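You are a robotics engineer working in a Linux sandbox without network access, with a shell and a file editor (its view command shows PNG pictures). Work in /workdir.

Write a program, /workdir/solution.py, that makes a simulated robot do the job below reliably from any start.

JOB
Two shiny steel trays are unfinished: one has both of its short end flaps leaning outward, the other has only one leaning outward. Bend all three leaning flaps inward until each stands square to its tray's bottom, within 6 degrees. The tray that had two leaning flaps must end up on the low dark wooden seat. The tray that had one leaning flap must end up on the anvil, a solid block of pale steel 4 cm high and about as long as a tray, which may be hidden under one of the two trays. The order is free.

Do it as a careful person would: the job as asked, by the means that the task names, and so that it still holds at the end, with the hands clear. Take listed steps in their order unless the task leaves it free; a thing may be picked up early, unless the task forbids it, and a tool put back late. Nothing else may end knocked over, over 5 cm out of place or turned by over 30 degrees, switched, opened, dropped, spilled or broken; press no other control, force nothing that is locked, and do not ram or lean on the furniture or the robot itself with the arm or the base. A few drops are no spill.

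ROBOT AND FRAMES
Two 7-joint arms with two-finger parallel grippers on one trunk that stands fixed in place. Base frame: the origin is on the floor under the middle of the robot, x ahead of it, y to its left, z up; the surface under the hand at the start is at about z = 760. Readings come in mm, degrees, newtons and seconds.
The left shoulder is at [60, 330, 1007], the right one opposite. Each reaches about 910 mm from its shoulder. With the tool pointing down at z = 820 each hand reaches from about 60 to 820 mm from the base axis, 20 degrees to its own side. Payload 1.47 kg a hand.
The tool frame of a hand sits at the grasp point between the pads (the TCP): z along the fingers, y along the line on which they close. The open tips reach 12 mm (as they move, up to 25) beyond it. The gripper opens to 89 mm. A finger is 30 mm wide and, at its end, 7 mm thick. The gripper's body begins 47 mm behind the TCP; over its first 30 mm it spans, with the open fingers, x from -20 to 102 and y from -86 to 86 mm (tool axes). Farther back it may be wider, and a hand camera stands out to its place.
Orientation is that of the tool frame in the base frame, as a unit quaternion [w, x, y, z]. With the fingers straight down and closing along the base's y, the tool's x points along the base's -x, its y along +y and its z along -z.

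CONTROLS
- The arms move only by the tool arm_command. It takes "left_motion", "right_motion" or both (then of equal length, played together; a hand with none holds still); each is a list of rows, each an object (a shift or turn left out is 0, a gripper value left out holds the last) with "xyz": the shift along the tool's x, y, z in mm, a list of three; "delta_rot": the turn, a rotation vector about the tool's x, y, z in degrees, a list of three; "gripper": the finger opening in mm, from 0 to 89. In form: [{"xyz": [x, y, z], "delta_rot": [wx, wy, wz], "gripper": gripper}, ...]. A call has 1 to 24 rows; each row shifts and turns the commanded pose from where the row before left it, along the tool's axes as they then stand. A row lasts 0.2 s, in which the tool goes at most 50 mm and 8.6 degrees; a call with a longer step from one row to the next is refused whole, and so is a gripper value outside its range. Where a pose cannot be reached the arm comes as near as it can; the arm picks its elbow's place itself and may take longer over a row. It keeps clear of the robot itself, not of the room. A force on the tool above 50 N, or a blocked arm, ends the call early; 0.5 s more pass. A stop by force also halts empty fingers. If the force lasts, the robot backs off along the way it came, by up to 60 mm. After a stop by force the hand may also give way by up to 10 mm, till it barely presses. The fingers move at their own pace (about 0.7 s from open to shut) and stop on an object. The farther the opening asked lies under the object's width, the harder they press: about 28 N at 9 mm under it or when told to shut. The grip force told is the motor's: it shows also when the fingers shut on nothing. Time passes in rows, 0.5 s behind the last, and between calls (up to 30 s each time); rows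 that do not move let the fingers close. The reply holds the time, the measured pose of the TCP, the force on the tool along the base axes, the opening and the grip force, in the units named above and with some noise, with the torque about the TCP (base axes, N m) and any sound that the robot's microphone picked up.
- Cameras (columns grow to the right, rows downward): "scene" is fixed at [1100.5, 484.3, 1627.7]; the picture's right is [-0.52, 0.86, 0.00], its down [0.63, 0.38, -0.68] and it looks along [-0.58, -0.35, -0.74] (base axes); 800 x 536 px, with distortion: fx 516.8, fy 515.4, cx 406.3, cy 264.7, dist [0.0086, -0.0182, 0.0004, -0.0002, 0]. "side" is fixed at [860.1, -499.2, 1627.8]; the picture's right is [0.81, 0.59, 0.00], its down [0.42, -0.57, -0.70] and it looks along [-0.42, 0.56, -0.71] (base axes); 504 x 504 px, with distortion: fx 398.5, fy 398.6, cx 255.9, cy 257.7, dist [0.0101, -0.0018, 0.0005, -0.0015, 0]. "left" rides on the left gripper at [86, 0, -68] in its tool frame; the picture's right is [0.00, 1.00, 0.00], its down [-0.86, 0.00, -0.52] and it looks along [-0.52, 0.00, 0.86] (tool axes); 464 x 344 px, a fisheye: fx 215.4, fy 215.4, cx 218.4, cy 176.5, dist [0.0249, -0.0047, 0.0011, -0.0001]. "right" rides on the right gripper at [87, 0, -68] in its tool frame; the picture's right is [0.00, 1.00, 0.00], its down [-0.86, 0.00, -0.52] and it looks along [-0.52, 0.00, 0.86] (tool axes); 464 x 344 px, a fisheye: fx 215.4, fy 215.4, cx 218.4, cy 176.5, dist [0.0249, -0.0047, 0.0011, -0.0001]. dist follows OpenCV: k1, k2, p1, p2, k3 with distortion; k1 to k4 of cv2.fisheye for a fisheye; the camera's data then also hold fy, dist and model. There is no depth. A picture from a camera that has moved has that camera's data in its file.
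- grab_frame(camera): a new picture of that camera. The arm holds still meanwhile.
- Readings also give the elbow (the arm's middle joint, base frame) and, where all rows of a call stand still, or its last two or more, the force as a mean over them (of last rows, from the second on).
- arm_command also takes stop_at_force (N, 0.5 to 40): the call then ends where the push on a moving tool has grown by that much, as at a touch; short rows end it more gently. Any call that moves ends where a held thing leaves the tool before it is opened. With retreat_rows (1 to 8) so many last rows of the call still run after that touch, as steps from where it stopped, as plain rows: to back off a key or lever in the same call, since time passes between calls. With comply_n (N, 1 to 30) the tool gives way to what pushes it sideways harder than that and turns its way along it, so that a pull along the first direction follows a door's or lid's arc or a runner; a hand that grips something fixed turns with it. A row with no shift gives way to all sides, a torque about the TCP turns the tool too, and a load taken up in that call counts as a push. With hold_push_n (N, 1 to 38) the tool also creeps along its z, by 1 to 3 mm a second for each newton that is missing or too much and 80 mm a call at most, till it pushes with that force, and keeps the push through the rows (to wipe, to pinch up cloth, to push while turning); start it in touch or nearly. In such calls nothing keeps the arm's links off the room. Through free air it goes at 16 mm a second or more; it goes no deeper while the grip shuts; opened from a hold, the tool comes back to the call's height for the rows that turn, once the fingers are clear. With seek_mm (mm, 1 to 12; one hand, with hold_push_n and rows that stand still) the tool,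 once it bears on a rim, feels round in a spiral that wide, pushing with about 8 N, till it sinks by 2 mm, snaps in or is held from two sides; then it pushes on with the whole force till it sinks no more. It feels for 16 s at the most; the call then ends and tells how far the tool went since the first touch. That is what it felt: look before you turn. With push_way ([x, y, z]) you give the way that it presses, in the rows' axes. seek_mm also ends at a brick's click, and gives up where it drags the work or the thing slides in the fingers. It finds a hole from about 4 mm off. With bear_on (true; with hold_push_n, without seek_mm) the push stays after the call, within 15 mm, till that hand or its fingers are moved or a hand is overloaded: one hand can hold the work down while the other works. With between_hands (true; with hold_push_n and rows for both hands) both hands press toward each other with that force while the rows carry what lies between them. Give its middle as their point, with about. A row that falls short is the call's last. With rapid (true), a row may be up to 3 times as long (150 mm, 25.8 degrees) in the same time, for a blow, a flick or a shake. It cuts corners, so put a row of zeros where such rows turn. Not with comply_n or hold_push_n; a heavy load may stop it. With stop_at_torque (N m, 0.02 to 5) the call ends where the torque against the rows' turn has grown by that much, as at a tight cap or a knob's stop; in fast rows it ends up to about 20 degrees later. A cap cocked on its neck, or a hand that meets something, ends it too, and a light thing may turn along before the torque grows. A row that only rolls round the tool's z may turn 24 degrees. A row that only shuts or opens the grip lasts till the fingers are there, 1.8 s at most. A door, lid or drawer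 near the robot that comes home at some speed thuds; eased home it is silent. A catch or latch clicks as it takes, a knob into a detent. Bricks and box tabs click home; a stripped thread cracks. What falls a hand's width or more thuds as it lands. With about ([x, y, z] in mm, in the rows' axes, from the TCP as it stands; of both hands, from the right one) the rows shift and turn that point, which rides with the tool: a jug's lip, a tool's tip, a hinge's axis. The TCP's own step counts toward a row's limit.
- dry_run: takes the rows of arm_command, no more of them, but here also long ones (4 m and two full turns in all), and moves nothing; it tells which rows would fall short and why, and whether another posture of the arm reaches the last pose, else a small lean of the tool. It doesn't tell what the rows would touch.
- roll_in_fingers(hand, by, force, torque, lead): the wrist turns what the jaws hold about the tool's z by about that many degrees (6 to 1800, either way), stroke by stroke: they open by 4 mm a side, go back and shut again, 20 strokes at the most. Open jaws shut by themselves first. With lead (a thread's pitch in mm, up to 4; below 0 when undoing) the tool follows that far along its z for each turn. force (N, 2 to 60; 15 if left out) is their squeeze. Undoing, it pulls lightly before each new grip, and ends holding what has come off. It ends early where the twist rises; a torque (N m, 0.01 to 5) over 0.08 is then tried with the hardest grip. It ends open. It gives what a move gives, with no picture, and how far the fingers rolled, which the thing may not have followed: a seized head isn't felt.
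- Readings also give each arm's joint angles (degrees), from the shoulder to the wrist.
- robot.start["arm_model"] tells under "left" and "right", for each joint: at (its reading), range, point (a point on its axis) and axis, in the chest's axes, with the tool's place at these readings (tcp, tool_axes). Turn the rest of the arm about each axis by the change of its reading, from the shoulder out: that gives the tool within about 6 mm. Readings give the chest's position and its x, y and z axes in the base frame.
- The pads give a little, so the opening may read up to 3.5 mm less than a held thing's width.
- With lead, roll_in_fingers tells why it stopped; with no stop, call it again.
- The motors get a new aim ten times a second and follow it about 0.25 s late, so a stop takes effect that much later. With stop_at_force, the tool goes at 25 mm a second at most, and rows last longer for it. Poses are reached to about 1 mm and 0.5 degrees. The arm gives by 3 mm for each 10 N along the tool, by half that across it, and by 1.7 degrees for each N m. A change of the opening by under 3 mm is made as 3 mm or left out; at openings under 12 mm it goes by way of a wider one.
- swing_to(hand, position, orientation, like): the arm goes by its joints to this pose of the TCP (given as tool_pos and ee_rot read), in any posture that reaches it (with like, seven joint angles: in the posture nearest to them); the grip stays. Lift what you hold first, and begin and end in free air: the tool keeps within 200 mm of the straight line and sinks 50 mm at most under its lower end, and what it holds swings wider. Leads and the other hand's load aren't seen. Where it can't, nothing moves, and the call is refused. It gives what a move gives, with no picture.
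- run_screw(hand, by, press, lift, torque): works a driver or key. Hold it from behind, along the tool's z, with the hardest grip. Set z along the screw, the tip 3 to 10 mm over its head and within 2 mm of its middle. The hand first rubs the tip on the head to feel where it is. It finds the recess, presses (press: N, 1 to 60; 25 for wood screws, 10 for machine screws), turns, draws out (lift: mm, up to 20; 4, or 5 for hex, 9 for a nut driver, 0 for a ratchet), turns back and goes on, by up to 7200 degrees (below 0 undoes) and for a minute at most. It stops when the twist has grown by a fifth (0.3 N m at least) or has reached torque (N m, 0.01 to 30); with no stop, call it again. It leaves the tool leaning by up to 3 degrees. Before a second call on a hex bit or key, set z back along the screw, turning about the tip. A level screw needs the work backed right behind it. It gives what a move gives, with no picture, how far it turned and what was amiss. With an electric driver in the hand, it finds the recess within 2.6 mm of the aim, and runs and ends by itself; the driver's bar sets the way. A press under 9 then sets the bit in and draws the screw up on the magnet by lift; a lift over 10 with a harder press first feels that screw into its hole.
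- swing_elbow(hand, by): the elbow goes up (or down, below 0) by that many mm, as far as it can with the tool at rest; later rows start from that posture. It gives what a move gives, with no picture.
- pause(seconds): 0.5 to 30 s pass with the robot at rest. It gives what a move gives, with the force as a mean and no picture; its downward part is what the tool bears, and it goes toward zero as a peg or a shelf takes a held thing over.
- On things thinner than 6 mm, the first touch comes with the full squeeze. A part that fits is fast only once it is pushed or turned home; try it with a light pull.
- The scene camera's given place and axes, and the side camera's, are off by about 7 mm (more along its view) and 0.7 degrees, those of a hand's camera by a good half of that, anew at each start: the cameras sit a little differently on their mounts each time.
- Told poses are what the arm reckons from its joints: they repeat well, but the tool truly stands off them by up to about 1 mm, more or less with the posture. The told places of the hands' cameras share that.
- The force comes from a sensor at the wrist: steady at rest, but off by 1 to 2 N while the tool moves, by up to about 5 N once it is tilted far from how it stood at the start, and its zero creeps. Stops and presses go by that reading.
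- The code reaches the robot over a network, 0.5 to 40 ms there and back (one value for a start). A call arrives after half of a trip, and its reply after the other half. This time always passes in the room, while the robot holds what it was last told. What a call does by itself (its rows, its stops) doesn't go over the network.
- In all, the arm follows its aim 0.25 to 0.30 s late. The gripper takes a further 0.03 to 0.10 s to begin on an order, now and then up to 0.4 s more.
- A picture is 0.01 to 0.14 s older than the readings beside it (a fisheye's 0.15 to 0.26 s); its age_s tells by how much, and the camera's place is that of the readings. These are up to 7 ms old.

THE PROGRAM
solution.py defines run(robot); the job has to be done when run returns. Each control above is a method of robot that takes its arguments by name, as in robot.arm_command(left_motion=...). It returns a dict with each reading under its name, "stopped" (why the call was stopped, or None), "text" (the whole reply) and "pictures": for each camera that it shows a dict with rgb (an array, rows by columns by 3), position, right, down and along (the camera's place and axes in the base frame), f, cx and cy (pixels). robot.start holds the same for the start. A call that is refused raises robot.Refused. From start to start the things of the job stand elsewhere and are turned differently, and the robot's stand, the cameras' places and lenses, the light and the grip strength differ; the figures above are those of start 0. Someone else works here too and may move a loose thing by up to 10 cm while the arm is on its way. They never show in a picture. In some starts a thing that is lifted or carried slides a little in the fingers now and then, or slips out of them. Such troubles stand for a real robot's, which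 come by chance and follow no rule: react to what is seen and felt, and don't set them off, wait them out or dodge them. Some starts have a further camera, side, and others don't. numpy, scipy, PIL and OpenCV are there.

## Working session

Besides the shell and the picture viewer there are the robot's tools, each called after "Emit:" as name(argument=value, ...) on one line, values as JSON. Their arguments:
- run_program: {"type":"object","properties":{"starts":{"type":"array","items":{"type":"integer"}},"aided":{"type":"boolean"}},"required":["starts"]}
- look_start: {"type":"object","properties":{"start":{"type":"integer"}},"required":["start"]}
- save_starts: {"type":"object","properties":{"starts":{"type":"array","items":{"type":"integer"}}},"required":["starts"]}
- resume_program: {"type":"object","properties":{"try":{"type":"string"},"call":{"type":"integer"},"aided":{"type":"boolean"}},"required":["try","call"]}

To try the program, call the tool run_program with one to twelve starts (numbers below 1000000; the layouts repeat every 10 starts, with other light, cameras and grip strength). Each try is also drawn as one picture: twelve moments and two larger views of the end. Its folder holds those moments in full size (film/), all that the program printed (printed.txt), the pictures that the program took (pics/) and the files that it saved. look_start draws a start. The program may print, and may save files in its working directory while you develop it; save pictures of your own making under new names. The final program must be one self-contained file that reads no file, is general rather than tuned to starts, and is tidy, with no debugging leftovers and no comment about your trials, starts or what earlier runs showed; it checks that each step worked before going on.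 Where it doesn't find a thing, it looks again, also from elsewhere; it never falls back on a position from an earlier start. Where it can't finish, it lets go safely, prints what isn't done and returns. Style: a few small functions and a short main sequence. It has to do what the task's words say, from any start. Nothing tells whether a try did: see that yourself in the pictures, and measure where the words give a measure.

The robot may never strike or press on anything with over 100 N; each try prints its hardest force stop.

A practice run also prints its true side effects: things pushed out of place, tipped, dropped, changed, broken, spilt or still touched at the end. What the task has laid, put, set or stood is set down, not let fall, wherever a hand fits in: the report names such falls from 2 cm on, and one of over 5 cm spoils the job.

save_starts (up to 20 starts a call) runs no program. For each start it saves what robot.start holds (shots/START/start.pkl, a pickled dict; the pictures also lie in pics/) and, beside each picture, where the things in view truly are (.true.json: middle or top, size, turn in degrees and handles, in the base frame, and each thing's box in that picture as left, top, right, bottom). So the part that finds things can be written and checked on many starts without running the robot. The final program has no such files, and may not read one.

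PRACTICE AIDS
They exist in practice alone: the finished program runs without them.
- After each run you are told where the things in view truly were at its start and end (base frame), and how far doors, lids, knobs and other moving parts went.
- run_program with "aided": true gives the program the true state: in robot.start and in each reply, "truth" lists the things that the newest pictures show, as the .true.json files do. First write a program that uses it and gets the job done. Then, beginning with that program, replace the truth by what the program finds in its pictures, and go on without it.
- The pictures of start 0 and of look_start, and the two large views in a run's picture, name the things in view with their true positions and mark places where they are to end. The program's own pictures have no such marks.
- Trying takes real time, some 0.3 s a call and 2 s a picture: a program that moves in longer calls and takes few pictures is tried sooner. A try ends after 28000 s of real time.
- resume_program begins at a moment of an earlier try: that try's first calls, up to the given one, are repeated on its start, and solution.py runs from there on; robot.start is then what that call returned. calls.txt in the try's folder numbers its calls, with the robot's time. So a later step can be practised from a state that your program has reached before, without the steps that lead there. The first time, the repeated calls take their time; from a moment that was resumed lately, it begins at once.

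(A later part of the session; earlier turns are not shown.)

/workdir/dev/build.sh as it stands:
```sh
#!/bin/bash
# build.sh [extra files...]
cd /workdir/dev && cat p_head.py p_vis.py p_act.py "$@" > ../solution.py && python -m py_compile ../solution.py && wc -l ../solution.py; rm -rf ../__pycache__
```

Emit:
run_program(starts=[68,67,64], aided=true)

```text
start 68: the program ran to its end; ended at 285 s after 163 calls; force stops 0; side effects: none; picture: runs/019_start68/film.png
truly, at the start (base frame, mm): end flap middle [490.0, -1.0, 821.0], turned to 62.0 degrees (shut 0.0, open 90.0); end flap middle [490.0, 201.0, 821.0], turned to 62.0 degrees (shut 0.0, open 90.0); half-closed steel tray middle [490.0, 100.0, 800.0], turned -90.0 degrees; low wooden seat middle [819.0, 301.0, 789.0], turned -94.0 degrees; unclosed steel tray middle [502.0, -124.0, 760.0], turned 87.0 degrees; anvil block top [490.0, 100.0, 800.0], turned -90.0 degrees; end flap middle [507.0, -23.0, 781.0], turned to 62.0 degrees (shut 0.0, open 90.0); long flap middle [447.0, -121.0, 784.0], turned to 90.0 degrees (shut 0.0, open 90.0); long flap middle [435.0, 100.0, 824.0], turned to 90.0 degrees (shut 0.0, open 90.0); end flap middle [497.0, -214.0, 784.0], turned to 90.0 degrees (shut 0.0, open 90.0); long flap middle [545.0, 100.0, 824.0], turned to 90.0 degrees (shut 0.0, open 90.0); long flap middle [557.0, -127.0, 784.0], turned to 90.0 degrees (shut 0.0, open 90.0); steel anvil block middle [490.0, 100.0, 780.0], turned -90.0 degrees; small steel tray middle [640.0, -325.0, 917.0], turned -168.0 degrees; small steel tray middle [608.0, -327.0, 811.0], turned -97.0 degrees; small steel tray middle [632.0, -254.0, 781.0], turned -101.0 degrees
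truly, at the end (base frame, mm): end flap middle [813.0, 213.0, 842.0], turned to 89.3 degrees (shut 0.0, open 90.0); end flap middle [828.0, 392.0, 842.0], turned to 89.9 degrees (shut 0.0, open 90.0); half-closed steel tray middle [821.0, 302.0, 818.0], turned -95.0 degrees; low wooden seat middle [819.0, 301.0, 789.0], turned -94.0 degrees; unclosed steel tray middle [490.0, 101.0, 800.0], turned 90.0 degrees; anvil block top [490.0, 100.0, 800.0], turned -90.0 degrees; end flap middle [490.0, 191.0, 824.0], turned to 88.8 degrees (shut 0.0, open 90.0); small steel tray middle [640.0, -325.0, 917.0], turned -168.0 degrees; small steel tray middle [669.0, -394.0, 927.0], turned -150.0 degrees; small steel tray middle [608.0, -327.0, 811.0], turned -97.0 degrees; steel tray middle [653.0, -355.0, 864.0], turned -113.0 degrees; red basin middle [518.0, 703.0, 834.0], turned -81.0 degrees; old orange basin middle [518.0, 703.0, 823.0], turned -90.0 degrees; long flap middle [435.0, 101.0, 824.0], turned to 90.0 degrees (shut 0.0, open 90.0); small steel tray middle [632.0, -254.0, 781.0], turned -101.0 degrees; large steel tray middle [751.0, -459.0, 858.0], turned 67.0 degrees
truly, parts that move: end flap turns from 0 (shut) to 90 (open) degrees: 62 at the start, 62 to 62 on the way, 62 at the end; end flap turns from 0 (shut) to 90 (open) degrees: 62 at the start, 62 to 62 on the way, 62 at the end; end flap turns from 0 (shut) to 90 (open) degrees: 62 at the start, 62 to 62 on the way, 62 at the end; long flap turns from 0 (shut) to 90 (open) degrees: 90 at the start, 90 to 90 on the way, 90 at the end; long flap turns from 0 (shut) to 90 (open) degrees: 90 at the start, 90 to 90 on the way, 90 at the end; end flap turns from 0 (shut) to 90 (open) degrees: 90 at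 the start, 90 to 90 on the way, 90 at the end; long flap turns from 0 (shut) to 90 (open) degrees: 90 at the start, 90 to 90 on the way, 90 at the end; long flap turns from 0 (shut) to 90 (open) degrees: 90 at the start, 90 to 90 on the way, 90 at the end
Done: the tray with two leaning flaps is square and stands on the seat.
Done: the tray with one leaning flap is square and stands on the anvil.

start 67: the program ran to its end; ended at 282 s after 166 calls; force stops 0; side effects: none; picture: runs/019_start67/film.png
truly, at the start (base frame, mm): end flap middle [540.0, -1.0, 821.0], turned to 62.0 degrees (shut 0.0, open 90.0); end flap middle [540.0, 201.0, 821.0], turned to 62.0 degrees (shut 0.0, open 90.0); half-closed steel tray middle [540.0, 100.0, 800.0], turned -90.0 degrees; low wooden seat middle [808.0, 293.0, 789.0], turned -133.0 degrees; unclosed steel tray middle [493.0, -101.0, 760.0], turned -84.0 degrees; anvil block top [540.0, 100.0, 800.0], turned -90.0 degrees; end flap middle [504.0, -201.0, 781.0], turned to 62.0 degrees (shut 0.0, open 90.0); long flap middle [485.0, 100.0, 824.0], turned to 90.0 degrees (shut 0.0, open 90.0); long flap middle [595.0, 100.0, 824.0], turned to 90.0 degrees (shut 0.0, open 90.0); steel anvil block middle [540.0, 100.0, 780.0], turned -90.0 degrees; long flap middle [438.0, -107.0, 784.0], turned to 90.0 degrees (shut 0.0, open 90.0); end flap middle [484.0, -11.0, 784.0], turned to 90.0 degrees (shut 0.0, open 90.0); long flap middle [548.0, -95.0, 784.0], turned to 90.0 degrees (shut 0.0, open 90.0); small steel tray middle [690.0, -325.0, 917.0], turned -168.0 degrees
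truly, at the end (base frame, mm): end flap middle [747.0, 229.0, 842.0], turned to 90.7 degrees (shut 0.0, open 90.0); end flap middle [871.0, 359.0, 842.0], turned to 90.5 degrees (shut 0.0, open 90.0); half-closed steel tray middle [809.0, 294.0, 818.0], turned -133.0 degrees; low wooden seat middle [808.0, 293.0, 789.0], turned -133.0 degrees; unclosed steel tray middle [540.0, 98.0, 800.0], turned -90.0 degrees; anvil block top [540.0, 100.0, 800.0], turned -90.0 degrees; end flap middle [539.0, 9.0, 824.0], turned to 90.4 degrees (shut 0.0, open 90.0); small steel tray middle [690.0, -325.0, 917.0], turned -168.0 degrees; small steel tray middle [719.0, -394.0, 927.0], turned -150.0 degrees; end flap middle [541.0, 188.0, 824.0], turned to 90.4 degrees (shut 0.0, open 90.0); small steel tray middle [658.0, -327.0, 811.0], turned -97.0 degrees; steel tray middle [703.0, -355.0, 864.0], turned -113.0 degrees; red basin middle [568.0, 703.0, 834.0], turned -81.0 degrees; old orange basin middle [568.0, 703.0, 823.0], turned -90.0 degrees; long flap middle [485.0, 99.0, 824.0], turned to 90.0 degrees (shut 0.0, open 90.0)
truly, parts that move: end flap turns from 0 (shut) to 90 (open) degrees: 62 at the start, 62 to 62 on the way, 62 at the end; end flap turns from 0 (shut) to 90 (open) degrees: 62 at the start, 62 to 62 on the way, 62 at the end; end flap turns from 0 (shut) to 90 (open) degrees: 62 at the start, 62 to 62 on the way, 62 at the end; long flap turns from 0 (shut) to 90 (open) degrees: 90 at the start, 90 to 90 on the way, 90 at the end; long flap turns from 0 (shut) to 90 (open) degrees: 90 at the start, 90 to 90 on the way, 90 at the end; long flap turns from 0 (shut) to 90 (open) degrees: 90 at the start, 90 to 90 on the way, 90 at the end; end flap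 turns from 0 (shut) to 90 (open) degrees: 90 at the start, 90 to 90 on the way, 90 at the end; long flap turns from 0 (shut) to 90 (open) degrees: 90 at the start, 90 to 90 on the way, 90 at the end
Done: the tray with two leaning flaps is square and stands on the seat.
Done: the tray with one leaning flap is square and stands on the anvil.

start 64: the program ran to its end; ended at 269 s after 162 calls; force stops 0; side effects: none; picture: runs/019_start64/film.png
truly, at the start (base frame, mm): end flap middle [540.0, -51.0, 821.0], turned to 62.0 degrees (shut 0.0, open 90.0); end flap middle [540.0, 151.0, 821.0], turned to 62.0 degrees (shut 0.0, open 90.0); half-closed steel tray middle [540.0, 50.0, 800.0], turned -90.0 degrees; low wooden seat middle [782.0, 169.0, 789.0], turned 162.0 degrees; unclosed steel tray middle [505.0, -207.0, 760.0], turned -85.0 degrees; anvil block top [540.0, 50.0, 800.0], turned -90.0 degrees; end flap middle [514.0, -308.0, 781.0], turned to 62.0 degrees (shut 0.0, open 90.0); long flap middle [485.0, 50.0, 824.0], turned to 90.0 degrees (shut 0.0, open 90.0); long flap middle [595.0, 50.0, 824.0], turned to 90.0 degrees (shut 0.0, open 90.0); steel anvil block middle [540.0, 50.0, 780.0], turned -90.0 degrees; long flap middle [450.0, -212.0, 784.0], turned to 90.0 degrees (shut 0.0, open 90.0); end flap middle [497.0, -117.0, 784.0], turned to 90.0 degrees (shut 0.0, open 90.0); long flap middle [560.0, -202.0, 784.0], turned to 90.0 degrees (shut 0.0, open 90.0)
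truly, at the end (base frame, mm): end flap middle [866.0, 139.0, 842.0], turned to 89.1 degrees (shut 0.0, open 90.0); end flap middle [695.0, 196.0, 842.0], turned to 90.2 degrees (shut 0.0, open 90.0); half-closed steel tray middle [780.0, 167.0, 818.0], turned -18.0 degrees; low wooden seat middle [782.0, 169.0, 789.0], turned 162.0 degrees; unclosed steel tray middle [540.0, 46.0, 800.0], turned -91.0 degrees; anvil block top [540.0, 50.0, 800.0], turned -90.0 degrees; end flap middle [539.0, -44.0, 824.0], turned to 89.7 degrees (shut 0.0, open 90.0); small steel tray middle [690.0, -375.0, 917.0], turned -168.0 degrees; small steel tray middle [719.0, -444.0, 927.0], turned -150.0 degrees; small steel tray middle [658.0, -377.0, 811.0], turned -97.0 degrees; red basin middle [568.0, 653.0, 834.0], turned -81.0 degrees; steel tray middle [703.0, -405.0, 864.0], turned -113.0 degrees; old orange basin middle [568.0, 653.0, 823.0], turned -90.0 degrees; end flap middle [541.0, 136.0, 824.0], turned to 90.5 degrees (shut 0.0, open 90.0); small steel tray middle [682.0, -304.0, 781.0], turned -101.0 degrees
truly, parts that move: end flap turns from 0 (shut) to 90 (open) degrees: 62 at the start, 62 to 62 on the way, 62 at the end; end flap turns from 0 (shut) to 90 (open) degrees: 62 at the start, 62 to 62 on the way, 62 at the end; end flap turns from 0 (shut) to 90 (open) degrees: 62 at the start, 62 to 62 on the way, 62 at the end; long flap turns from 0 (shut) to 90 (open) degrees: 90 at the start, 90 to 90 on the way, 90 at the end; long flap turns from 0 (shut) to 90 (open) degrees: 90 at the start, 90 to 90 on the way, 90 at the end; long flap turns from 0 (shut) to 90 (open) degrees: 90 at the start, 90 to 90 on the way, 90 at the end; end flap turns from 0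 (shut) to 90 (open) degrees: 90 at the start, 90 to 90 on the way, 90 at the end; long flap turns from 0 (shut) to 90 (open) degrees: 90 at the start, 90 to 90 on the way, 90 at the end
Done: the tray with two leaning flaps is square and stands on the seat.
Done: the tray with one leaning flap is square and stands on the anvil.
```

```bash
cd /workdir/runs/ && for d in 019_*; do echo $d; grep  "ELBOW\|PRINT\|plan \|reach" $d/log.txt | cut -c1-220 | head -30; done
```

```text
019_start64
   plan left [487.6  46.7 830. ] -57 [764.4 115.1 848. ] -1 pitch 16.0 roll 0.0 over 0 peek True
   plan right [ 560.6 -203.4  790. ] 81 [594.6  48.4 830. ] 55 pitch 0.0 roll 0.0 over 0 peek True
PRINT Done: the tray with two leaning flaps is square and stands on the seat.
PRINT Done: the tray with one leaning flap is square and stands on the anvil.
019_start67
   plan left [487.1  96.6 830. ] 118 [766.6 331.6 848. ] 47 pitch 16.0 roll 0.0 over 0 peek True
      ELBOW left [-2.8, 53.0, 15.1, 56.7, -27.7, 63.8, 62.6] over 0 now 0 [787.7 311.7 878. ] ['go', 'bring_over', 'carry', 'advance']
   plan left [ 438.6 -106.8  790. ] -35 [484.7 101.5 830. ] -62 pitch 0.0 roll 0.0 over 0 peek True
      ELBOW left [-33.0, 46.0, 64.8, 60.6, -44.9, 79.9, -44.0] over 0 now 0 [ 744.3  318.8 1060. ] ['go', 'look_at', 'spot', 'find']
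PRINT Done: the tray with two leaning flaps is square and stands on the seat.
PRINT Done: the tray with one leaning flap is square and stands on the anvil.
019_start68
   plan left [434.8  94.6 830. ] -58 [764.4 303.  848. ] -92 pitch 0.0 roll 0.0 over 18 peek False
      ELBOW left [-1.6, 59.8, 10.1, 40.7, -8.6, 79.7, -89.5] over 18 now 19 [764.4 303.  878. ] ['go', 'bring_over', 'carry', 'advance']
      ELBOW left [-1.5, 60.2, 10.0, 40.0, -8.8, 80.6, -90.0] over 18 now 20 [764.4 303.  878. ] ['go', 'bring_over', 'carry', 'advance']
      ELBOW left [-1.9, 59.8, 9.9, 44.8, -9.0, 75.9, -89.5] over 9 now 15 [764.7 302.7 782. ] ['shift', 'set_down', 'carry', 'advance']
      ELBOW left [-3.7, 45.7, 10.8, 59.3, -9.0, 68.0, -88.5] over 0 now 0 [764.3 302.9 930. ] ['lift', 'carry', 'advance', 'persist']
   plan right [ 448.1 -122.6  790. ] 59 [434.   97.8 830. ] 41 pitch 0.0 roll 0.0 over 0 peek True
PRINT Done: the tray with two leaning flaps is square and stands on the seat.
PRINT Done: the tray with one leaning flap is square and stands on the anvil.
```

```bash
cd /workdir/dev && ./build.sh && cp ../solution.py final_v5.bak && awk 'length>120' ../solution.py | wc -l
```

```text
823 ../solution.py
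0
```

Emit:
run_program(starts=[70,71,72,73,74,75,76,77,78,79])

```text
start 70: the program ran to its end; ended at 273 s after 160 calls; force stops 0; side effects: none; picture: runs/020_start70/film.png
truly, at the start (base frame, mm): end flap middle [490.0, -1.0, 821.0], turned to 62.0 degrees (shut 0.0, open 90.0); end flap middle [490.0, 201.0, 821.0], turned to 62.0 degrees (shut 0.0, open 90.0); half-closed steel tray middle [490.0, 100.0, 800.0], turned -90.0 degrees; low wooden seat middle [785.0, 311.0, 789.0], turned 153.0 degrees; unclosed steel tray middle [378.0, -129.0, 760.0], turned -165.0 degrees; anvil block top [490.0, 100.0, 800.0], turned -90.0 degrees; end flap middle [281.0, -156.0, 781.0], turned to 62.0 degrees (shut 0.0, open 90.0); long flap middle [435.0, 100.0, 824.0], turned to 90.0 degrees (shut 0.0, open 90.0); end flap middle [465.0, -105.0, 784.0], turned to 90.0 degrees (shut 0.0, open 90.0); long flap middle [393.0, -182.0, 784.0], turned to 90.0 degrees (shut 0.0, open 90.0); long flap middle [363.0, -76.0, 784.0], turned to 90.0 degrees (shut 0.0, open 90.0); long flap middle [545.0, 100.0, 824.0], turned to 90.0 degrees (shut 0.0, open 90.0); small steel tray middle [640.0, -325.0, 917.0], turned -168.0 degrees; steel anvil block middle [490.0, 100.0, 780.0], turned -90.0 degrees; small steel tray middle [608.0, -327.0, 811.0], turned -97.0 degrees; small steel tray middle [669.0, -394.0, 927.0], turned -150.0 degrees
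truly, at the end (base frame, mm): end flap middle [864.0, 268.0, 842.0], turned to 88.9 degrees (shut 0.0, open 90.0); end flap middle [704.0, 351.0, 842.0], turned to 89.4 degrees (shut 0.0, open 90.0); half-closed steel tray middle [784.0, 310.0, 818.0], turned -27.0 degrees; low wooden seat middle [785.0, 311.0, 789.0], turned 153.0 degrees; unclosed steel tray middle [489.0, 98.0, 800.0], turned -91.0 degrees; anvil block top [490.0, 100.0, 800.0], turned -90.0 degrees; end flap middle [488.0, 8.0, 824.0], turned to 89.9 degrees (shut 0.0, open 90.0); small steel tray middle [640.0, -325.0, 917.0], turned -168.0 degrees; small steel tray middle [669.0, -394.0, 927.0], turned -150.0 degrees; small steel tray middle [608.0, -327.0, 811.0], turned -97.0 degrees; steel tray middle [653.0, -355.0, 864.0], turned -113.0 degrees; end flap middle [490.0, 188.0, 824.0], turned to 90.3 degrees (shut 0.0, open 90.0); red basin middle [518.0, 703.0, 834.0], turned -81.0 degrees; old orange basin middle [518.0, 703.0, 823.0], turned -90.0 degrees; long flap middle [434.0, 98.0, 824.0], turned to 90.0 degrees (shut 0.0, open 90.0); small steel tray middle [632.0, -254.0, 781.0], turned -101.0 degrees
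truly, parts that move: end flap turns from 0 (shut) to 90 (open) degrees: 62 at the start, 62 to 62 on the way, 62 at the end; end flap turns from 0 (shut) to 90 (open) degrees: 62 at the start, 62 to 62 on the way, 62 at the end; end flap turns from 0 (shut) to 90 (open) degrees: 62 at the start, 62 to 62 on the way, 62 at the end; long flap turns from 0 (shut) to 90 (open) degrees: 90 at the start, 90 to 90 on the way, 90 at the end; end flap turns from 0 (shut) to 90 (open) degrees: 90 at the start, 90 to 90 on the way, 90 at the end; long flap turns from 0 (shut) to 90 (open) degrees: 90 at the start, 90 to 90 on the way, 90 at the end; long flap turns from 0 (shut) to 90 (open) degrees: 90 at the start, 90 to 90 on the way, 90 at the end; long flap turns from 0 (shut) to 90 (open) degrees: 90 at the start, 90 to 90 on the way, 90 at the end
Done: the tray with two leaning flaps is square and stands on the seat.
Done: the tray with one leaning flap is square and stands on the anvil.

start 71: the program ran to its end; ended at 267 s after 160 calls; force stops 0; side effects: none; picture: runs/020_start71/film.png
truly, at the start (base frame, mm): end flap middle [490.0, 49.0, 821.0], turned to 62.0 degrees (shut 0.0, open 90.0); end flap middle [490.0, 251.0, 821.0], turned to 62.0 degrees (shut 0.0, open 90.0); half-closed steel tray middle [490.0, 150.0, 800.0], turned -90.0 degrees; low wooden seat middle [766.0, 329.0, 789.0], turned -117.0 degrees; unclosed steel tray middle [454.0, -82.0, 760.0], turned -109.0 degrees; anvil block top [490.0, 150.0, 800.0], turned -90.0 degrees; end flap middle [421.0, -177.0, 781.0], turned to 62.0 degrees (shut 0.0, open 90.0); long flap middle [402.0, -64.0, 784.0], turned to 90.0 degrees (shut 0.0, open 90.0);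 end flap middle [484.0, 3.0, 784.0], turned to 90.0 degrees (shut 0.0, open 90.0); long flap middle [506.0, -100.0, 784.0], turned to 90.0 degrees (shut 0.0, open 90.0); long flap middle [435.0, 150.0, 824.0], turned to 90.0 degrees (shut 0.0, open 90.0); small steel tray middle [640.0, -275.0, 917.0], turned -168.0 degrees; long flap middle [545.0, 150.0, 824.0], turned to 90.0 degrees (shut 0.0, open 90.0); steel anvil block middle [490.0, 150.0, 780.0], turned -90.0 degrees; small steel tray middle [608.0, -277.0, 811.0], turned -97.0 degrees; small steel tray middle [632.0, -204.0, 781.0], turned -101.0 degrees
truly, at the end (base frame, mm): end flap middle [726.0, 249.0, 842.0], turned to 89.5 degrees (shut 0.0, open 90.0); end flap middle [809.0, 409.0, 842.0], turned to 89.4 degrees (shut 0.0, open 90.0); half-closed steel tray middle [768.0, 329.0, 818.0], turned -117.0 degrees; low wooden seat middle [766.0, 329.0, 789.0], turned -117.0 degrees; unclosed steel tray middle [491.0, 149.0, 800.0], turned -91.0 degrees; anvil block top [490.0, 150.0, 800.0], turned -90.0 degrees; end flap middle [490.0, 59.0, 824.0], turned to 89.5 degrees (shut 0.0, open 90.0); end flap middle [492.0, 239.0, 824.0], turned to 90.2 degrees (shut 0.0, open 90.0); small steel tray middle [669.0, -344.0, 927.0], turned -150.0 degrees; small steel tray middle [640.0, -275.0, 917.0], turned -168.0 degrees; steel tray middle [653.0, -305.0, 864.0], turned -113.0 degrees; small steel tray middle [608.0, -277.0, 811.0], turned -97.0 degrees; long flap middle [436.0, 149.0, 824.0], turned to 90.0 degrees (shut 0.0, open 90.0); long flap middle [546.0, 148.0, 824.0], turned to 90.0 degrees (shut 0.0, open 90.0); long flap middle [719.0, 354.0, 842.0], turned to 90.0 degrees (shut 0.0, open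 90.0); steel anvil block middle [490.0, 150.0, 780.0], turned -90.0 degrees
truly, parts that move: end flap turns from 0 (shut) to 90 (open) degrees: 62 at the start, 62 to 62 on the way, 62 at the end; end flap turns from 0 (shut) to 90 (open) degrees: 62 at the start, 62 to 62 on the way, 62 at the end; end flap turns from 0 (shut) to 90 (open) degrees: 62 at the start, 62 to 62 on the way, 62 at the end; long flap turns from 0 (shut) to 90 (open) degrees: 90 at the start, 90 to 90 on the way, 90 at the end; end flap turns from 0 (shut) to 90 (open) degrees: 90 at the start, 90 to 90 on the way, 90 at the end; long flap turns from 0 (shut) to 90 (open) degrees: 90 at the start, 90 to 90 on the way, 90 at the end; long flap turns from 0 (shut) to 90 (open) degrees: 90 at the start, 90 to 90 on the way, 90 at the end; long flap turns from 0 (shut) to 90 (open) degrees: 90 at the start, 90 to 90 on the way, 90 at the end
Done: the tray with two leaning flaps is square and stands on the seat.
Done: the tray with one leaning flap is square and stands on the anvil.

start 72: the program ran to its end; ended at 270 s after 161 calls; force stops 0; side effects: none; picture: runs/020_start72/film.png
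truly, at the start (base frame, mm): end flap middle [540.0, 49.0, 821.0], turned to 62.0 degrees (shut 0.0, open 90.0); end flap middle [540.0, 251.0, 821.0], turned to 62.0 degrees (shut 0.0, open 90.0); half-closed steel tray middle [540.0, 150.0, 800.0], turned -90.0 degrees; low wooden seat middle [775.0, 303.0, 789.0], turned -20.0 degrees; unclosed steel tray middle [519.0, -95.0, 760.0], turned 179.0 degrees; anvil block top [540.0, 150.0, 800.0], turned -90.0 degrees; end flap middle [418.0, -94.0, 781.0], turned to 62.0 degrees (shut 0.0, open 90.0); long flap middle [518.0, -150.0, 784.0], turned to 90.0 degrees (shut 0.0, open 90.0); long flap middle [520.0, -40.0, 784.0], turned to 90.0 degrees (shut 0.0, open 90.0); long flap middle [485.0, 150.0, 824.0], turned to 90.0 degrees (shut 0.0, open 90.0); end flap middle [609.0, -96.0, 784.0], turned to 90.0 degrees (shut 0.0, open 90.0); long flap middle [595.0, 150.0, 824.0], turned to 90.0 degrees (shut 0.0, open 90.0); small steel tray middle [690.0, -275.0, 917.0], turned -168.0 degrees; steel anvil block middle [540.0, 150.0, 780.0], turned -90.0 degrees; small steel tray middle [658.0, -277.0, 811.0], turned -97.0 degrees; small steel tray middle [682.0, -204.0, 781.0], turned -101.0 degrees
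truly, at the end (base frame, mm): end flap middle [860.0, 272.0, 842.0], turned to 89.1 degrees (shut 0.0, open 90.0); end flap middle [689.0, 333.0, 842.0], turned to 89.5 degrees (shut 0.0, open 90.0); half-closed steel tray middle [774.0, 303.0, 818.0], turned -20.0 degrees; low wooden seat middle [775.0, 303.0, 789.0], turned -20.0 degrees; unclosed steel tray middle [542.0, 151.0, 800.0], turned 90.0 degrees; anvil block top [540.0, 150.0, 800.0], turned -90.0 degrees; end flap middle [543.0, 242.0, 824.0], turned to 88.8 degrees (shut 0.0, open 90.0); small steel tray middle [719.0, -344.0, 927.0], turned -150.0 degrees; small steel tray middle [690.0, -275.0, 917.0], turned -168.0 degrees; long flap middle [487.0, 152.0, 824.0], turned to 90.0 degrees (shut 0.0, open 90.0); small steel tray middle [658.0, -277.0, 811.0], turned -97.0 degrees; steel tray middle [703.0, -305.0, 864.0], turned -113.0 degrees; long flap middle [597.0, 151.0, 824.0], turned to 90.0 degrees (shut 0.0, open 90.0); steel anvil block middle [540.0, 150.0, 780.0], turned -90.0 degrees
truly, parts that move: end flap turns from 0 (shut) to 90 (open) degrees: 62 at the start, 62 to 62 on the way, 62 at the end; end flap turns from 0 (shut) to 90 (open) degrees: 62 at the start, 62 to 62 on the way, 62 at the end; end flap turns from 0 (shut) to 90 (open) degrees: 62 at the start, 62 to 62 on the way, 62 at the end; long flap turns from 0 (shut) to 90 (open) degrees: 90 at the start, 90 to 90 on the way, 90 at the end; long flap turns from 0 (shut) to 90 (open) degrees: 90 at the start, 90 to 90 on the way, 90 at the end; long flap turns from 0 (shut) to 90 (open) degrees: 90 at the start, 90 to 90 on the way, 90 at the end; end flap turns from 0 (shut) to 90 (open) degrees: 90 at the start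, 90 to 90 on the way, 90 at the end; long flap turns from 0 (shut) to 90 (open) degrees: 90 at the start, 90 to 90 on the way, 90 at the end
Done: the tray with two leaning flaps is square and stands on the seat.
Done: the tray with one leaning flap is square and stands on the anvil.

start 73: the program ran to its end; ended at 267 s after 162 calls; force stops 0; side effects: none; picture: runs/020_start73/film.png
truly, at the start (base frame, mm): end flap middle [443.0, 0.0, 821.0], turned to 62.0 degrees (shut 0.0, open 90.0); end flap middle [440.0, 202.0, 821.0], turned to 62.0 degrees (shut 0.0, open 90.0); half-closed steel tray middle [441.0, 101.0, 800.0], turned -89.0 degrees; low wooden seat middle [663.0, 273.0, 789.0], turned -118.0 degrees; unclosed steel tray middle [372.0, -102.0, 760.0], turned 37.0 degrees; anvil block top [440.0, 100.0, 800.0], turned -90.0 degrees; end flap middle [453.0, -41.0, 781.0], turned to 62.0 degrees (shut 0.0, open 90.0); long flap middle [386.0, 100.0, 824.0], turned to 90.0 degrees (shut 0.0, open 90.0); long flap middle [496.0, 102.0, 824.0], turned to 90.0 degrees (shut 0.0, open 90.0); long flap middle [339.0, -58.0, 784.0], turned to 90.0 degrees (shut 0.0, open 90.0); long flap middle [405.0, -146.0, 784.0], turned to 90.0 degrees (shut 0.0, open 90.0); steel anvil block middle [440.0, 100.0, 780.0], turned -90.0 degrees; end flap middle [300.0, -157.0, 784.0], turned to 90.0 degrees (shut 0.0, open 90.0); small steel tray middle [590.0, -325.0, 917.0], turned -168.0 degrees; steel tray middle [696.0, -210.0, 870.0], turned 163.0 degrees; small steel tray middle [558.0, -327.0, 811.0], turned -97.0 degrees
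truly, at the end (base frame, mm): end flap middle [622.0, 194.0, 842.0], turned to 90.3 degrees (shut 0.0, open 90.0); end flap middle [707.0, 353.0, 842.0], turned to 89.1 degrees (shut 0.0, open 90.0); half-closed steel tray middle [664.0, 274.0, 818.0], turned -118.0 degrees; low wooden seat middle [663.0, 273.0, 789.0], turned -118.0 degrees; unclosed steel tray middle [440.0, 103.0, 800.0], turned 90.0 degrees; anvil block top [440.0, 100.0, 800.0], turned -90.0 degrees; end flap middle [440.0, 193.0, 824.0], turned to 88.9 degrees (shut 0.0, open 90.0); small steel tray middle [619.0, -394.0, 927.0], turned -150.0 degrees; small steel tray middle [590.0, -325.0, 917.0], turned -168.0 degrees; steel tray middle [603.0, -355.0, 864.0], turned -113.0 degrees; small steel tray middle [558.0, -327.0, 811.0], turned -97.0 degrees; long flap middle [616.0, 300.0, 842.0], turned to 90.0 degrees (shut 0.0, open 90.0); red basin middle [468.0, 703.0, 834.0], turned -81.0 degrees; old orange basin middle [468.0, 703.0, 823.0], turned -90.0 degrees; large steel tray middle [701.0, -459.0, 858.0], turned 67.0 degrees; small steel tray middle [582.0, -254.0, 781.0], turned -101.0 degrees
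truly, parts that move: end flap turns from 0 (shut) to 90 (open) degrees: 62 at the start, 62 to 62 on the way, 62 at the end; end flap turns from 0 (shut) to 90 (open) degrees: 62 at the start, 62 to 62 on the way, 62 at the end; end flap turns from 0 (shut) to 90 (open) degrees: 62 at the start, 62 to 62 on the way, 62 at the end; long flap turns from 0 (shut) to 90 (open) degrees: 90 at the start, 90 to 90 on the way, 90 at the end; long flap turns from 0 (shut) to 90 (open) degrees: 90 at the start, 90 to 90 on the way, 90 at the end; long flap turns from 0 (shut) to 90 (open) degrees: 90 at the start, 90 to 90 on the way, 90 at the end; long flap turns from 0 (shut) to 90 (open) degrees: 90 at the start, 90 to 90 on the way, 90 at the end; end flap turns from 0 (shut) to 90 (open) degrees: 90 at the start, 90 to 90 on the way, 90 at the end
Done: the tray with two leaning flaps is square and stands on the seat.
Done: the tray with one leaning flap is square and stands on the anvil.

start 74: the program ran to its end; ended at 269 s after 165 calls; force stops 0; side effects: none; picture: runs/020_start74/film.png
truly, at the start (base frame, mm): end flap middle [540.0, -51.0, 821.0], turned to 62.0 degrees (shut 0.0, open 90.0); end flap middle [540.0, 151.0, 821.0], turned to 62.0 degrees (shut 0.0, open 90.0); half-closed steel tray middle [540.0, 50.0, 800.0], turned -90.0 degrees; low wooden seat middle [782.0, 169.0, 789.0], turned 162.0 degrees; unclosed steel tray middle [505.0, -207.0, 760.0], turned -85.0 degrees; anvil block top [540.0, 50.0, 800.0], turned -90.0 degrees; end flap middle [514.0, -308.0, 781.0], turned to 62.0 degrees (shut 0.0, open 90.0); long flap middle [485.0, 50.0, 824.0], turned to 90.0 degrees (shut 0.0, open 90.0); long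 flap middle [595.0, 50.0, 824.0], turned to 90.0 degrees (shut 0.0, open 90.0); steel anvil block middle [540.0, 50.0, 780.0], turned -90.0 degrees; long flap middle [450.0, -212.0, 784.0], turned to 90.0 degrees (shut 0.0, open 90.0); end flap middle [497.0, -117.0, 784.0], turned to 90.0 degrees (shut 0.0, open 90.0); long flap middle [560.0, -202.0, 784.0], turned to 90.0 degrees (shut 0.0, open 90.0)
truly, at the end (base frame, mm): end flap middle [867.0, 142.0, 842.0], turned to 89.3 degrees (shut 0.0, open 90.0); end flap middle [696.0, 200.0, 842.0], turned to 90.1 degrees (shut 0.0, open 90.0); half-closed steel tray middle [782.0, 171.0, 818.0], turned -19.0 degrees; low wooden seat middle [782.0, 169.0, 789.0], turned 162.0 degrees; unclosed steel tray middle [542.0, 51.0, 800.0], turned -92.0 degrees; anvil block top [540.0, 50.0, 800.0], turned -90.0 degrees; end flap middle [538.0, -40.0, 824.0], turned to 89.4 degrees (shut 0.0, open 90.0); small steel tray middle [690.0, -375.0, 917.0], turned -168.0 degrees; small steel tray middle [719.0, -444.0, 927.0], turned -150.0 degrees; small steel tray middle [658.0, -377.0, 811.0], turned -97.0 degrees; red basin middle [568.0, 653.0, 834.0], turned -81.0 degrees; steel tray middle [703.0, -405.0, 864.0], turned -113.0 degrees; old orange basin middle [568.0, 653.0, 823.0], turned -90.0 degrees; end flap middle [545.0, 140.0, 824.0], turned to 90.3 degrees (shut 0.0, open 90.0); small steel tray middle [682.0, -304.0, 781.0], turned -101.0 degrees
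truly, parts that move: end flap turns from 0 (shut) to 90 (open) degrees: 62 at the start, 62 to 62 on the way, 62 at the end; end flap turns from 0 (shut) to 90 (open) degrees: 62 at the start, 62 to 62 on the way, 62 at the end; end flap turns from 0 (shut) to 90 (open) degrees: 62 at the start, 62 to 62 on the way, 62 at the end; long flap turns from 0 (shut) to 90 (open) degrees: 90 at the start, 90 to 90 on the way, 90 at the end; long flap turns from 0 (shut) to 90 (open) degrees: 90 at the start, 90 to 90 on the way, 90 at the end; long flap turns from 0 (shut) to 90 (open) degrees: 90 at the start, 90 to 90 on the way, 90 at the end; end flap turns from 0 (shut) to 90 (open) degrees: 90 at the start, 90 to 90 on the way, 90 at the end; long flap turns from 0 (shut) to 90 (open) degrees: 90 at the start, 90 to 90 on the way, 90 at the end
Done: the tray with two leaning flaps is square and stands on the seat.
Done: the tray with one leaning flap is square and stands on the anvil.

start 75: the program ran to its end; ended at 264 s after 163 calls; force stops 0; side effects: none; picture: runs/020_start75/film.png
truly, at the start (base frame, mm): end flap middle [440.0, -1.0, 821.0], turned to 62.0 degrees (shut 0.0, open 90.0); end flap middle [440.0, 201.0, 821.0], turned to 62.0 degrees (shut 0.0, open 90.0); half-closed steel tray middle [440.0, 100.0, 800.0], turned -90.0 degrees; low wooden seat middle [670.0, 200.0, 789.0], turned -90.0 degrees; unclosed steel tray middle [385.0, -107.0, 760.0], turned 90.0 degrees; anvil block top [440.0, 100.0, 800.0], turned -90.0 degrees; end flap middle [385.0, -6.0, 781.0], turned to 62.0 degrees (shut 0.0, open 90.0); long flap middle [385.0, 100.0, 824.0], turned to 90.0 degrees (shut 0.0, open 90.0); long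 flap middle [495.0, 100.0, 824.0], turned to 90.0 degrees (shut 0.0, open 90.0); long flap middle [330.0, -107.0, 784.0], turned to 90.0 degrees (shut 0.0, open 90.0); long flap middle [440.0, -107.0, 784.0], turned to 90.0 degrees (shut 0.0, open 90.0); steel anvil block middle [440.0, 100.0, 780.0], turned -90.0 degrees; end flap middle [385.0, -197.0, 784.0], turned to 90.0 degrees (shut 0.0, open 90.0); small steel tray middle [590.0, -325.0, 917.0], turned -168.0 degrees; small steel tray middle [558.0, -327.0, 811.0], turned -97.0 degrees; small steel tray middle [619.0, -394.0, 927.0], turned -150.0 degrees
truly, at the end (base frame, mm): end flap middle [671.0, 111.0, 842.0], turned to 89.7 degrees (shut 0.0, open 90.0); end flap middle [671.0, 291.0, 842.0], turned to 89.8 degrees (shut 0.0, open 90.0); half-closed steel tray middle [671.0, 201.0, 818.0], turned -90.0 degrees; low wooden seat middle [670.0, 200.0, 789.0], turned -90.0 degrees; unclosed steel tray middle [439.0, 103.0, 800.0], turned 89.0 degrees; anvil block top [440.0, 100.0, 800.0], turned -90.0 degrees; end flap middle [439.0, 193.0, 824.0], turned to 88.7 degrees (shut 0.0, open 90.0); small steel tray middle [619.0, -394.0, 927.0], turned -150.0 degrees; small steel tray middle [590.0, -325.0, 917.0], turned -168.0 degrees; steel tray middle [603.0, -355.0, 864.0], turned -113.0 degrees; small steel tray middle [558.0, -327.0, 811.0], turned -97.0 degrees; red basin middle [468.0, 703.0, 834.0], turned -81.0 degrees; old orange basin middle [468.0, 703.0, 823.0], turned -90.0 degrees; large steel tray middle [701.0, -459.0, 858.0], turned 67.0 degrees; long flap middle [616.0, 201.0, 842.0], turned to 90.0 degrees (shut 0.0, open 90.0); small steel tray middle [582.0, -254.0, 781.0], turned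 -101.0 degrees
truly, parts that move: end flap turns from 0 (shut) to 90 (open) degrees: 62 at the start, 62 to 62 on the way, 62 at the end; end flap turns from 0 (shut) to 90 (open) degrees: 62 at the start, 62 to 62 on the way, 62 at the end; end flap turns from 0 (shut) to 90 (open) degrees: 62 at the start, 62 to 62 on the way, 62 at the end; long flap turns from 0 (shut) to 90 (open) degrees: 90 at the start, 90 to 90 on the way, 90 at the end; long flap turns from 0 (shut) to 90 (open) degrees: 90 at the start, 90 to 90 on the way, 90 at the end; long flap turns from 0 (shut) to 90 (open) degrees: 90 at the start, 90 to 90 on the way, 90 at the end; long flap turns from 0 (shut) to 90 (open) degrees: 90 at the start, 90 to 90 on the way, 90 at the end; end flap turns from 0 (shut) to 90 (open) degrees: 90 at the start, 90 to 90 on the way, 90 at the end
Done: the tray with two leaning flaps is square and stands on the seat.
Done: the tray with one leaning flap is square and stands on the anvil.

start 76: the program ran to its end; ended at 272 s after 162 calls; force stops 0; side effects: none; picture: runs/020_start76/film.png
truly, at the start (base frame, mm): end flap middle [490.0, 49.0, 821.0], turned to 62.0 degrees (shut 0.0, open 90.0); end flap middle [490.0, 251.0, 821.0], turned to 62.0 degrees (shut 0.0, open 90.0); half-closed steel tray middle [490.0, 150.0, 800.0], turned -90.0 degrees; low wooden seat middle [793.0, 310.0, 789.0], turned -10.0 degrees; unclosed steel tray middle [529.0, -38.0, 760.0], turned 5.0 degrees; anvil block top [490.0, 150.0, 800.0], turned -90.0 degrees; end flap middle [630.0, -28.0, 781.0], turned to 62.0 degrees (shut 0.0, open 90.0); end flap middle [439.0, -47.0, 784.0], turned to 90.0 degrees (shut 0.0, open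 90.0); long flap middle [534.0, -93.0, 784.0], turned to 90.0 degrees (shut 0.0, open 90.0); long flap middle [524.0, 17.0, 784.0], turned to 90.0 degrees (shut 0.0, open 90.0); long flap middle [435.0, 150.0, 824.0], turned to 90.0 degrees (shut 0.0, open 90.0); small steel tray middle [640.0, -275.0, 917.0], turned -168.0 degrees; long flap middle [545.0, 150.0, 824.0], turned to 90.0 degrees (shut 0.0, open 90.0); small steel tray middle [608.0, -277.0, 811.0], turned -97.0 degrees; steel anvil block middle [490.0, 150.0, 780.0], turned -90.0 degrees; small steel tray middle [632.0, -204.0, 781.0], turned -101.0 degrees
truly, at the end (base frame, mm): end flap middle [881.0, 295.0, 842.0], turned to 89.7 degrees (shut 0.0, open 90.0); end flap middle [703.0, 325.0, 842.0], turned to 89.9 degrees (shut 0.0, open 90.0); half-closed steel tray middle [792.0, 310.0, 818.0], turned -10.0 degrees; low wooden seat middle [793.0, 310.0, 789.0], turned -10.0 degrees; unclosed steel tray middle [490.0, 153.0, 800.0], turned -91.0 degrees; anvil block top [490.0, 150.0, 800.0], turned -90.0 degrees; end flap middle [489.0, 63.0, 824.0], turned to 90.0 degrees (shut 0.0, open 90.0); end flap middle [491.0, 243.0, 824.0], turned to 90.2 degrees (shut 0.0, open 90.0); small steel tray middle [669.0, -344.0, 927.0], turned -150.0 degrees; small steel tray middle [640.0, -275.0, 917.0], turned -168.0 degrees; steel tray middle [653.0, -305.0, 864.0], turned -113.0 degrees; small steel tray middle [608.0, -277.0, 811.0], turned -97.0 degrees; long flap middle [435.0, 154.0, 824.0], turned to 90.0 degrees (shut 0.0, open 90.0); long flap middle [545.0, 153.0, 824.0], turned to 90.0 degrees (shut 0.0, open 90.0); steel anvil block middle [490.0, 150.0, 780.0], turned -90.0 degrees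; red basin middle [518.0, 753.0, 834.0], turned -81.0 degrees
truly, parts that move: end flap turns from 0 (shut) to 90 (open) degrees: 62 at the start, 62 to 62 on the way, 62 at the end; end flap turns from 0 (shut) to 90 (open) degrees: 62 at the start, 62 to 62 on the way, 62 at the end; end flap turns from 0 (shut) to 90 (open) degrees: 62 at the start, 62 to 62 on the way, 62 at the end; end flap turns from 0 (shut) to 90 (open) degrees: 90 at the start, 90 to 90 on the way, 90 at the end; long flap turns from 0 (shut) to 90 (open) degrees: 90 at the start, 90 to 90 on the way, 90 at the end; long flap turns from 0 (shut) to 90 (open) degrees: 90 at the start, 90 to 90 on the way, 90 at the end; long flap turns from 0 (shut) to 90 (open) degrees: 90 at the start, 90 to 90 on the way, 90 at the end; long flap turns from 0 (shut) to 90 (open) degrees: 90 at the start, 90 to 90 on the way, 90 at the end
Done: the tray with two leaning flaps is square and stands on the seat.
Done: the tray with one leaning flap is square and stands on the anvil.

start 77: the program ran to its end; ended at 271 s after 162 calls; force stops 0; side effects: none; picture: runs/020_start77/film.png
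truly, at the start (base frame, mm): end flap middle [540.0, -1.0, 821.0], turned to 62.0 degrees (shut 0.0, open 90.0); end flap middle [540.0, 201.0, 821.0], turned to 62.0 degrees (shut 0.0, open 90.0); half-closed steel tray middle [540.0, 100.0, 800.0], turned -90.0 degrees; low wooden seat middle [808.0, 293.0, 789.0], turned -133.0 degrees; unclosed steel tray middle [493.0, -101.0, 760.0], turned -84.0 degrees; anvil block top [540.0, 100.0, 800.0], turned -90.0 degrees; end flap middle [504.0, -202.0, 781.0], turned to 62.0 degrees (shut 0.0, open 90.0); long flap middle [485.0, 100.0, 824.0], turned to 90.0 degrees (shut 0.0, open 90.0); long flap middle [595.0, 100.0, 824.0], turned to 90.0 degrees (shut 0.0, open 90.0); steel anvil block middle [540.0, 100.0, 780.0], turned -90.0 degrees; long flap middle [438.0, -107.0, 784.0], turned to 90.0 degrees (shut 0.0, open 90.0); end flap middle [484.0, -12.0, 784.0], turned to 90.0 degrees (shut 0.0, open 90.0); long flap middle [548.0, -95.0, 784.0], turned to 90.0 degrees (shut 0.0, open 90.0); small steel tray middle [690.0, -325.0, 917.0], turned -168.0 degrees
truly, at the end (base frame, mm): end flap middle [747.0, 228.0, 842.0], turned to 89.1 degrees (shut 0.0, open 90.0); end flap middle [869.0, 361.0, 842.0], turned to 89.4 degrees (shut 0.0, open 90.0); half-closed steel tray middle [808.0, 295.0, 818.0], turned -133.0 degrees; low wooden seat middle [808.0, 293.0, 789.0], turned -133.0 degrees; unclosed steel tray middle [542.0, 99.0, 800.0], turned -90.0 degrees; anvil block top [540.0, 100.0, 800.0], turned -90.0 degrees; end flap middle [542.0, 8.0, 824.0], turned to 88.9 degrees (shut 0.0, open 90.0); small steel tray middle [690.0, -325.0, 917.0], turned -168.0 degrees; small steel tray middle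 [719.0, -394.0, 927.0], turned -150.0 degrees; end flap middle [541.0, 188.0, 824.0], turned to 90.4 degrees (shut 0.0, open 90.0); small steel tray middle [658.0, -327.0, 811.0], turned -97.0 degrees; steel tray middle [703.0, -355.0, 864.0], turned -113.0 degrees; red basin middle [568.0, 703.0, 834.0], turned -81.0 degrees; old orange basin middle [568.0, 703.0, 823.0], turned -90.0 degrees; long flap middle [487.0, 98.0, 824.0], turned to 90.0 degrees (shut 0.0, open 90.0)
truly, parts that move: end flap turns from 0 (shut) to 90 (open) degrees: 62 at the start, 62 to 62 on the way, 62 at the end; end flap turns from 0 (shut) to 90 (open) degrees: 62 at the start, 62 to 62 on the way, 62 at the end; end flap turns from 0 (shut) to 90 (open) degrees: 62 at the start, 62 to 62 on the way, 62 at the end; long flap turns from 0 (shut) to 90 (open) degrees: 90 at the start, 90 to 90 on the way, 90 at the end; long flap turns from 0 (shut) to 90 (open) degrees: 90 at the start, 90 to 90 on the way, 90 at the end; long flap turns from 0 (shut) to 90 (open) degrees: 90 at the start, 90 to 90 on the way, 90 at the end; end flap turns from 0 (shut) to 90 (open) degrees: 90 at the start, 90 to 90 on the way, 90 at the end; long flap turns from 0 (shut) to 90 (open) degrees: 90 at the start, 90 to 90 on the way, 90 at the end
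Done: the tray with two leaning flaps is square and stands on the seat.
Done: the tray with one leaning flap is square and stands on the anvil.

start 78: the program ran to its end; ended at 281 s after 163 calls; force stops 0; side effects: none; picture: runs/020_start78/film.png
truly, at the start (base frame, mm): end flap middle [490.0, -1.0, 821.0], turned to 62.0 degrees (shut 0.0, open 90.0); end flap middle [490.0, 201.0, 821.0], turned to 62.0 degrees (shut 0.0, open 90.0); half-closed steel tray middle [490.0, 100.0, 800.0], turned -90.0 degrees; low wooden seat middle [819.0, 301.0, 789.0], turned -94.0 degrees; unclosed steel tray middle [502.0, -124.0, 760.0], turned 87.0 degrees; anvil block top [490.0, 100.0, 800.0], turned -90.0 degrees; end flap middle [507.0, -23.0, 781.0], turned to 62.0 degrees (shut 0.0, open 90.0); long flap middle [435.0, 100.0, 824.0], turned to 90.0 degrees (shut 0.0, open 90.0); long flap middle [545.0, 100.0, 824.0], turned to 90.0 degrees (shut 0.0, open 90.0); steel anvil block middle [490.0, 100.0, 780.0], turned -90.0 degrees; long flap middle [447.0, -121.0, 784.0], turned to 90.0 degrees (shut 0.0, open 90.0); end flap middle [497.0, -214.0, 784.0], turned to 90.0 degrees (shut 0.0, open 90.0); long flap middle [557.0, -127.0, 784.0], turned to 90.0 degrees (shut 0.0, open 90.0); small steel tray middle [640.0, -325.0, 917.0], turned -168.0 degrees
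truly, at the end (base frame, mm): end flap middle [813.0, 212.0, 842.0], turned to 89.6 degrees (shut 0.0, open 90.0); end flap middle [826.0, 392.0, 842.0], turned to 89.7 degrees (shut 0.0, open 90.0); half-closed steel tray middle [820.0, 302.0, 818.0], turned -94.0 degrees; low wooden seat middle [819.0, 301.0, 789.0], turned -94.0 degrees; unclosed steel tray middle [491.0, 102.0, 800.0], turned 91.0 degrees; anvil block top [490.0, 100.0, 800.0], turned -90.0 degrees; end flap middle [490.0, 193.0, 824.0], turned to 88.9 degrees (shut 0.0, open 90.0); small steel tray middle [640.0, -325.0, 917.0], turned -168.0 degrees; small steel tray middle [669.0, -394.0, 927.0], turned -150.0 degrees; small steel tray middle [608.0, -327.0, 811.0], turned -97.0 degrees; steel tray middle [653.0, -355.0, 864.0], turned -113.0 degrees; red basin middle [518.0, 703.0, 834.0], turned -81.0 degrees; old orange basin middle [518.0, 703.0, 823.0], turned -90.0 degrees; long flap middle [436.0, 102.0, 824.0], turned to 90.0 degrees (shut 0.0, open 90.0); small steel tray middle [632.0, -254.0, 781.0], turned -101.0 degrees; large steel tray middle [751.0, -459.0, 858.0], turned 67.0 degrees
truly, parts that move: end flap turns from 0 (shut) to 90 (open) degrees: 62 at the start, 62 to 62 on the way, 62 at the end; end flap turns from 0 (shut) to 90 (open) degrees: 62 at the start, 62 to 62 on the way, 62 at the end; end flap turns from 0 (shut) to 90 (open) degrees: 62 at the start, 62 to 62 on the way, 62 at the end; long flap turns from 0 (shut) to 90 (open) degrees: 90 at the start, 90 to 90 on the way, 90 at the end; long flap turns from 0 (shut) to 90 (open) degrees: 90 at the start, 90 to 90 on the way, 90 at the end; long flap turns from 0 (shut) to 90 (open) degrees: 90 at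 the start, 90 to 90 on the way, 90 at the end; end flap turns from 0 (shut) to 90 (open) degrees: 90 at the start, 90 to 90 on the way, 90 at the end; long flap turns from 0 (shut) to 90 (open) degrees: 90 at the start, 90 to 90 on the way, 90 at the end
Done: the tray with two leaning flaps is square and stands on the seat.
Done: the tray with one leaning flap is square and stands on the anvil.

start 79: the program ran to its end; ended at 277 s after 161 calls; force stops 0; side effects: none; picture: runs/020_start79/film.png
truly, at the start (base frame, mm): end flap middle [490.0, -51.0, 821.0], turned to 62.0 degrees (shut 0.0, open 90.0); end flap middle [490.0, 151.0, 821.0], turned to 62.0 degrees (shut 0.0, open 90.0); half-closed steel tray middle [490.0, 50.0, 800.0], turned -90.0 degrees; low wooden seat middle [715.0, 224.0, 789.0], turned 72.0 degrees; unclosed steel tray middle [398.0, -163.0, 760.0], turned 37.0 degrees; anvil block top [490.0, 50.0, 800.0], turned -90.0 degrees; end flap middle [478.0, -102.0, 781.0], turned to 62.0 degrees (shut 0.0, open 90.0); long flap middle [365.0, -119.0, 784.0], turned to 90.0 degrees (shut 0.0, open 90.0); long flap middle [435.0, 50.0, 824.0], turned to 90.0 degrees (shut 0.0, open 90.0); end flap middle [327.0, -218.0, 784.0], turned to 90.0 degrees (shut 0.0, open 90.0); long flap middle [431.0, -207.0, 784.0], turned to 90.0 degrees (shut 0.0, open 90.0); long flap middle [545.0, 50.0, 824.0], turned to 90.0 degrees (shut 0.0, open 90.0); steel anvil block middle [490.0, 50.0, 780.0], turned -90.0 degrees; small steel tray middle [640.0, -375.0, 917.0], turned -168.0 degrees; small steel tray middle [608.0, -377.0, 811.0], turned -97.0 degrees; small steel tray middle [632.0, -304.0, 781.0], turned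 -101.0 degrees
truly, at the end (base frame, mm): end flap middle [690.0, 137.0, 842.0], turned to 90.2 degrees (shut 0.0, open 90.0); end flap middle [743.0, 309.0, 842.0], turned to 88.8 degrees (shut 0.0, open 90.0); half-closed steel tray middle [716.0, 223.0, 818.0], turned -107.0 degrees; low wooden seat middle [715.0, 224.0, 789.0], turned 72.0 degrees; unclosed steel tray middle [492.0, 47.0, 800.0], turned 90.0 degrees; anvil block top [490.0, 50.0, 800.0], turned -90.0 degrees; end flap middle [491.0, 138.0, 824.0], turned to 88.6 degrees (shut 0.0, open 90.0); small steel tray middle [640.0, -375.0, 917.0], turned -168.0 degrees; small steel tray middle [669.0, -444.0, 927.0], turned -150.0 degrees; small steel tray middle [608.0, -377.0, 811.0], turned -97.0 degrees; steel tray middle [653.0, -405.0, 864.0], turned -113.0 degrees; red basin middle [518.0, 653.0, 834.0], turned -81.0 degrees; old orange basin middle [518.0, 653.0, 823.0], turned -90.0 degrees; small steel tray middle [632.0, -304.0, 781.0], turned -101.0 degrees; long flap middle [664.0, 239.0, 842.0], turned to 90.0 degrees (shut 0.0, open 90.0); large steel tray middle [751.0, -509.0, 858.0], turned 67.0 degrees
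truly, parts that move: end flap turns from 0 (shut) to 90 (open) degrees: 62 at the start, 62 to 62 on the way, 62 at the end; end flap turns from 0 (shut) to 90 (open) degrees: 62 at the start, 62 to 62 on the way, 62 at the end; end flap turns from 0 (shut) to 90 (open) degrees: 62 at the start, 62 to 62 on the way, 62 at the end; long flap turns from 0 (shut) to 90 (open) degrees: 90 at the start, 90 to 90 on the way, 90 at the end; long flap turns from 0 (shut) to 90 (open) degrees: 90 at the start, 90 to 90 on the way, 90 at the end; end flap turns from 0 (shut) to 90 (open) degrees: 90 at the start, 90 to 90 on the way, 90 at the end; long flap turns from 0 (shut) to 90 (open) degrees: 90 at the start, 90 to 90 on the way, 90 at the end; long flap turns from 0 (shut) to 90 (open) degrees: 90 at the start, 90 to 90 on the way, 90 at the end
Done: the tray with two leaning flaps is square and stands on the seat.
Done: the tray with one leaning flap is square and stands on the anvil.
```

```bash
cd /workdir && ls runs/020_start70/film | tail -4 && python - <<'EOF'
import glob,cv2,numpy as np
ims=[]
for s in range(70,80):
    d=f'/workdir/runs/020_start{s}'
    last=sorted(glob.glob(d+'/film/*'))[-1]
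    im=cv2.imread(last);im=cv2.resize(im,(480,int(480*im.shape[0]/im.shape[1])),interpolation=cv2.INTER_AREA)
    cv2.putText(im,str(s),(5,20),0,.7,(0,255,255),2);ims.append(im)
ims+=[np.zeros_like(ims[0])]*2
cv2.imwrite('/tmp/ends.png',np.vstack([np.hstack(ims[i:i+3]) for i in range(0,12,3)]))
EOF
```

```text
08_161s.png
09_192s.png
10_233s.png
11_273s.png
```

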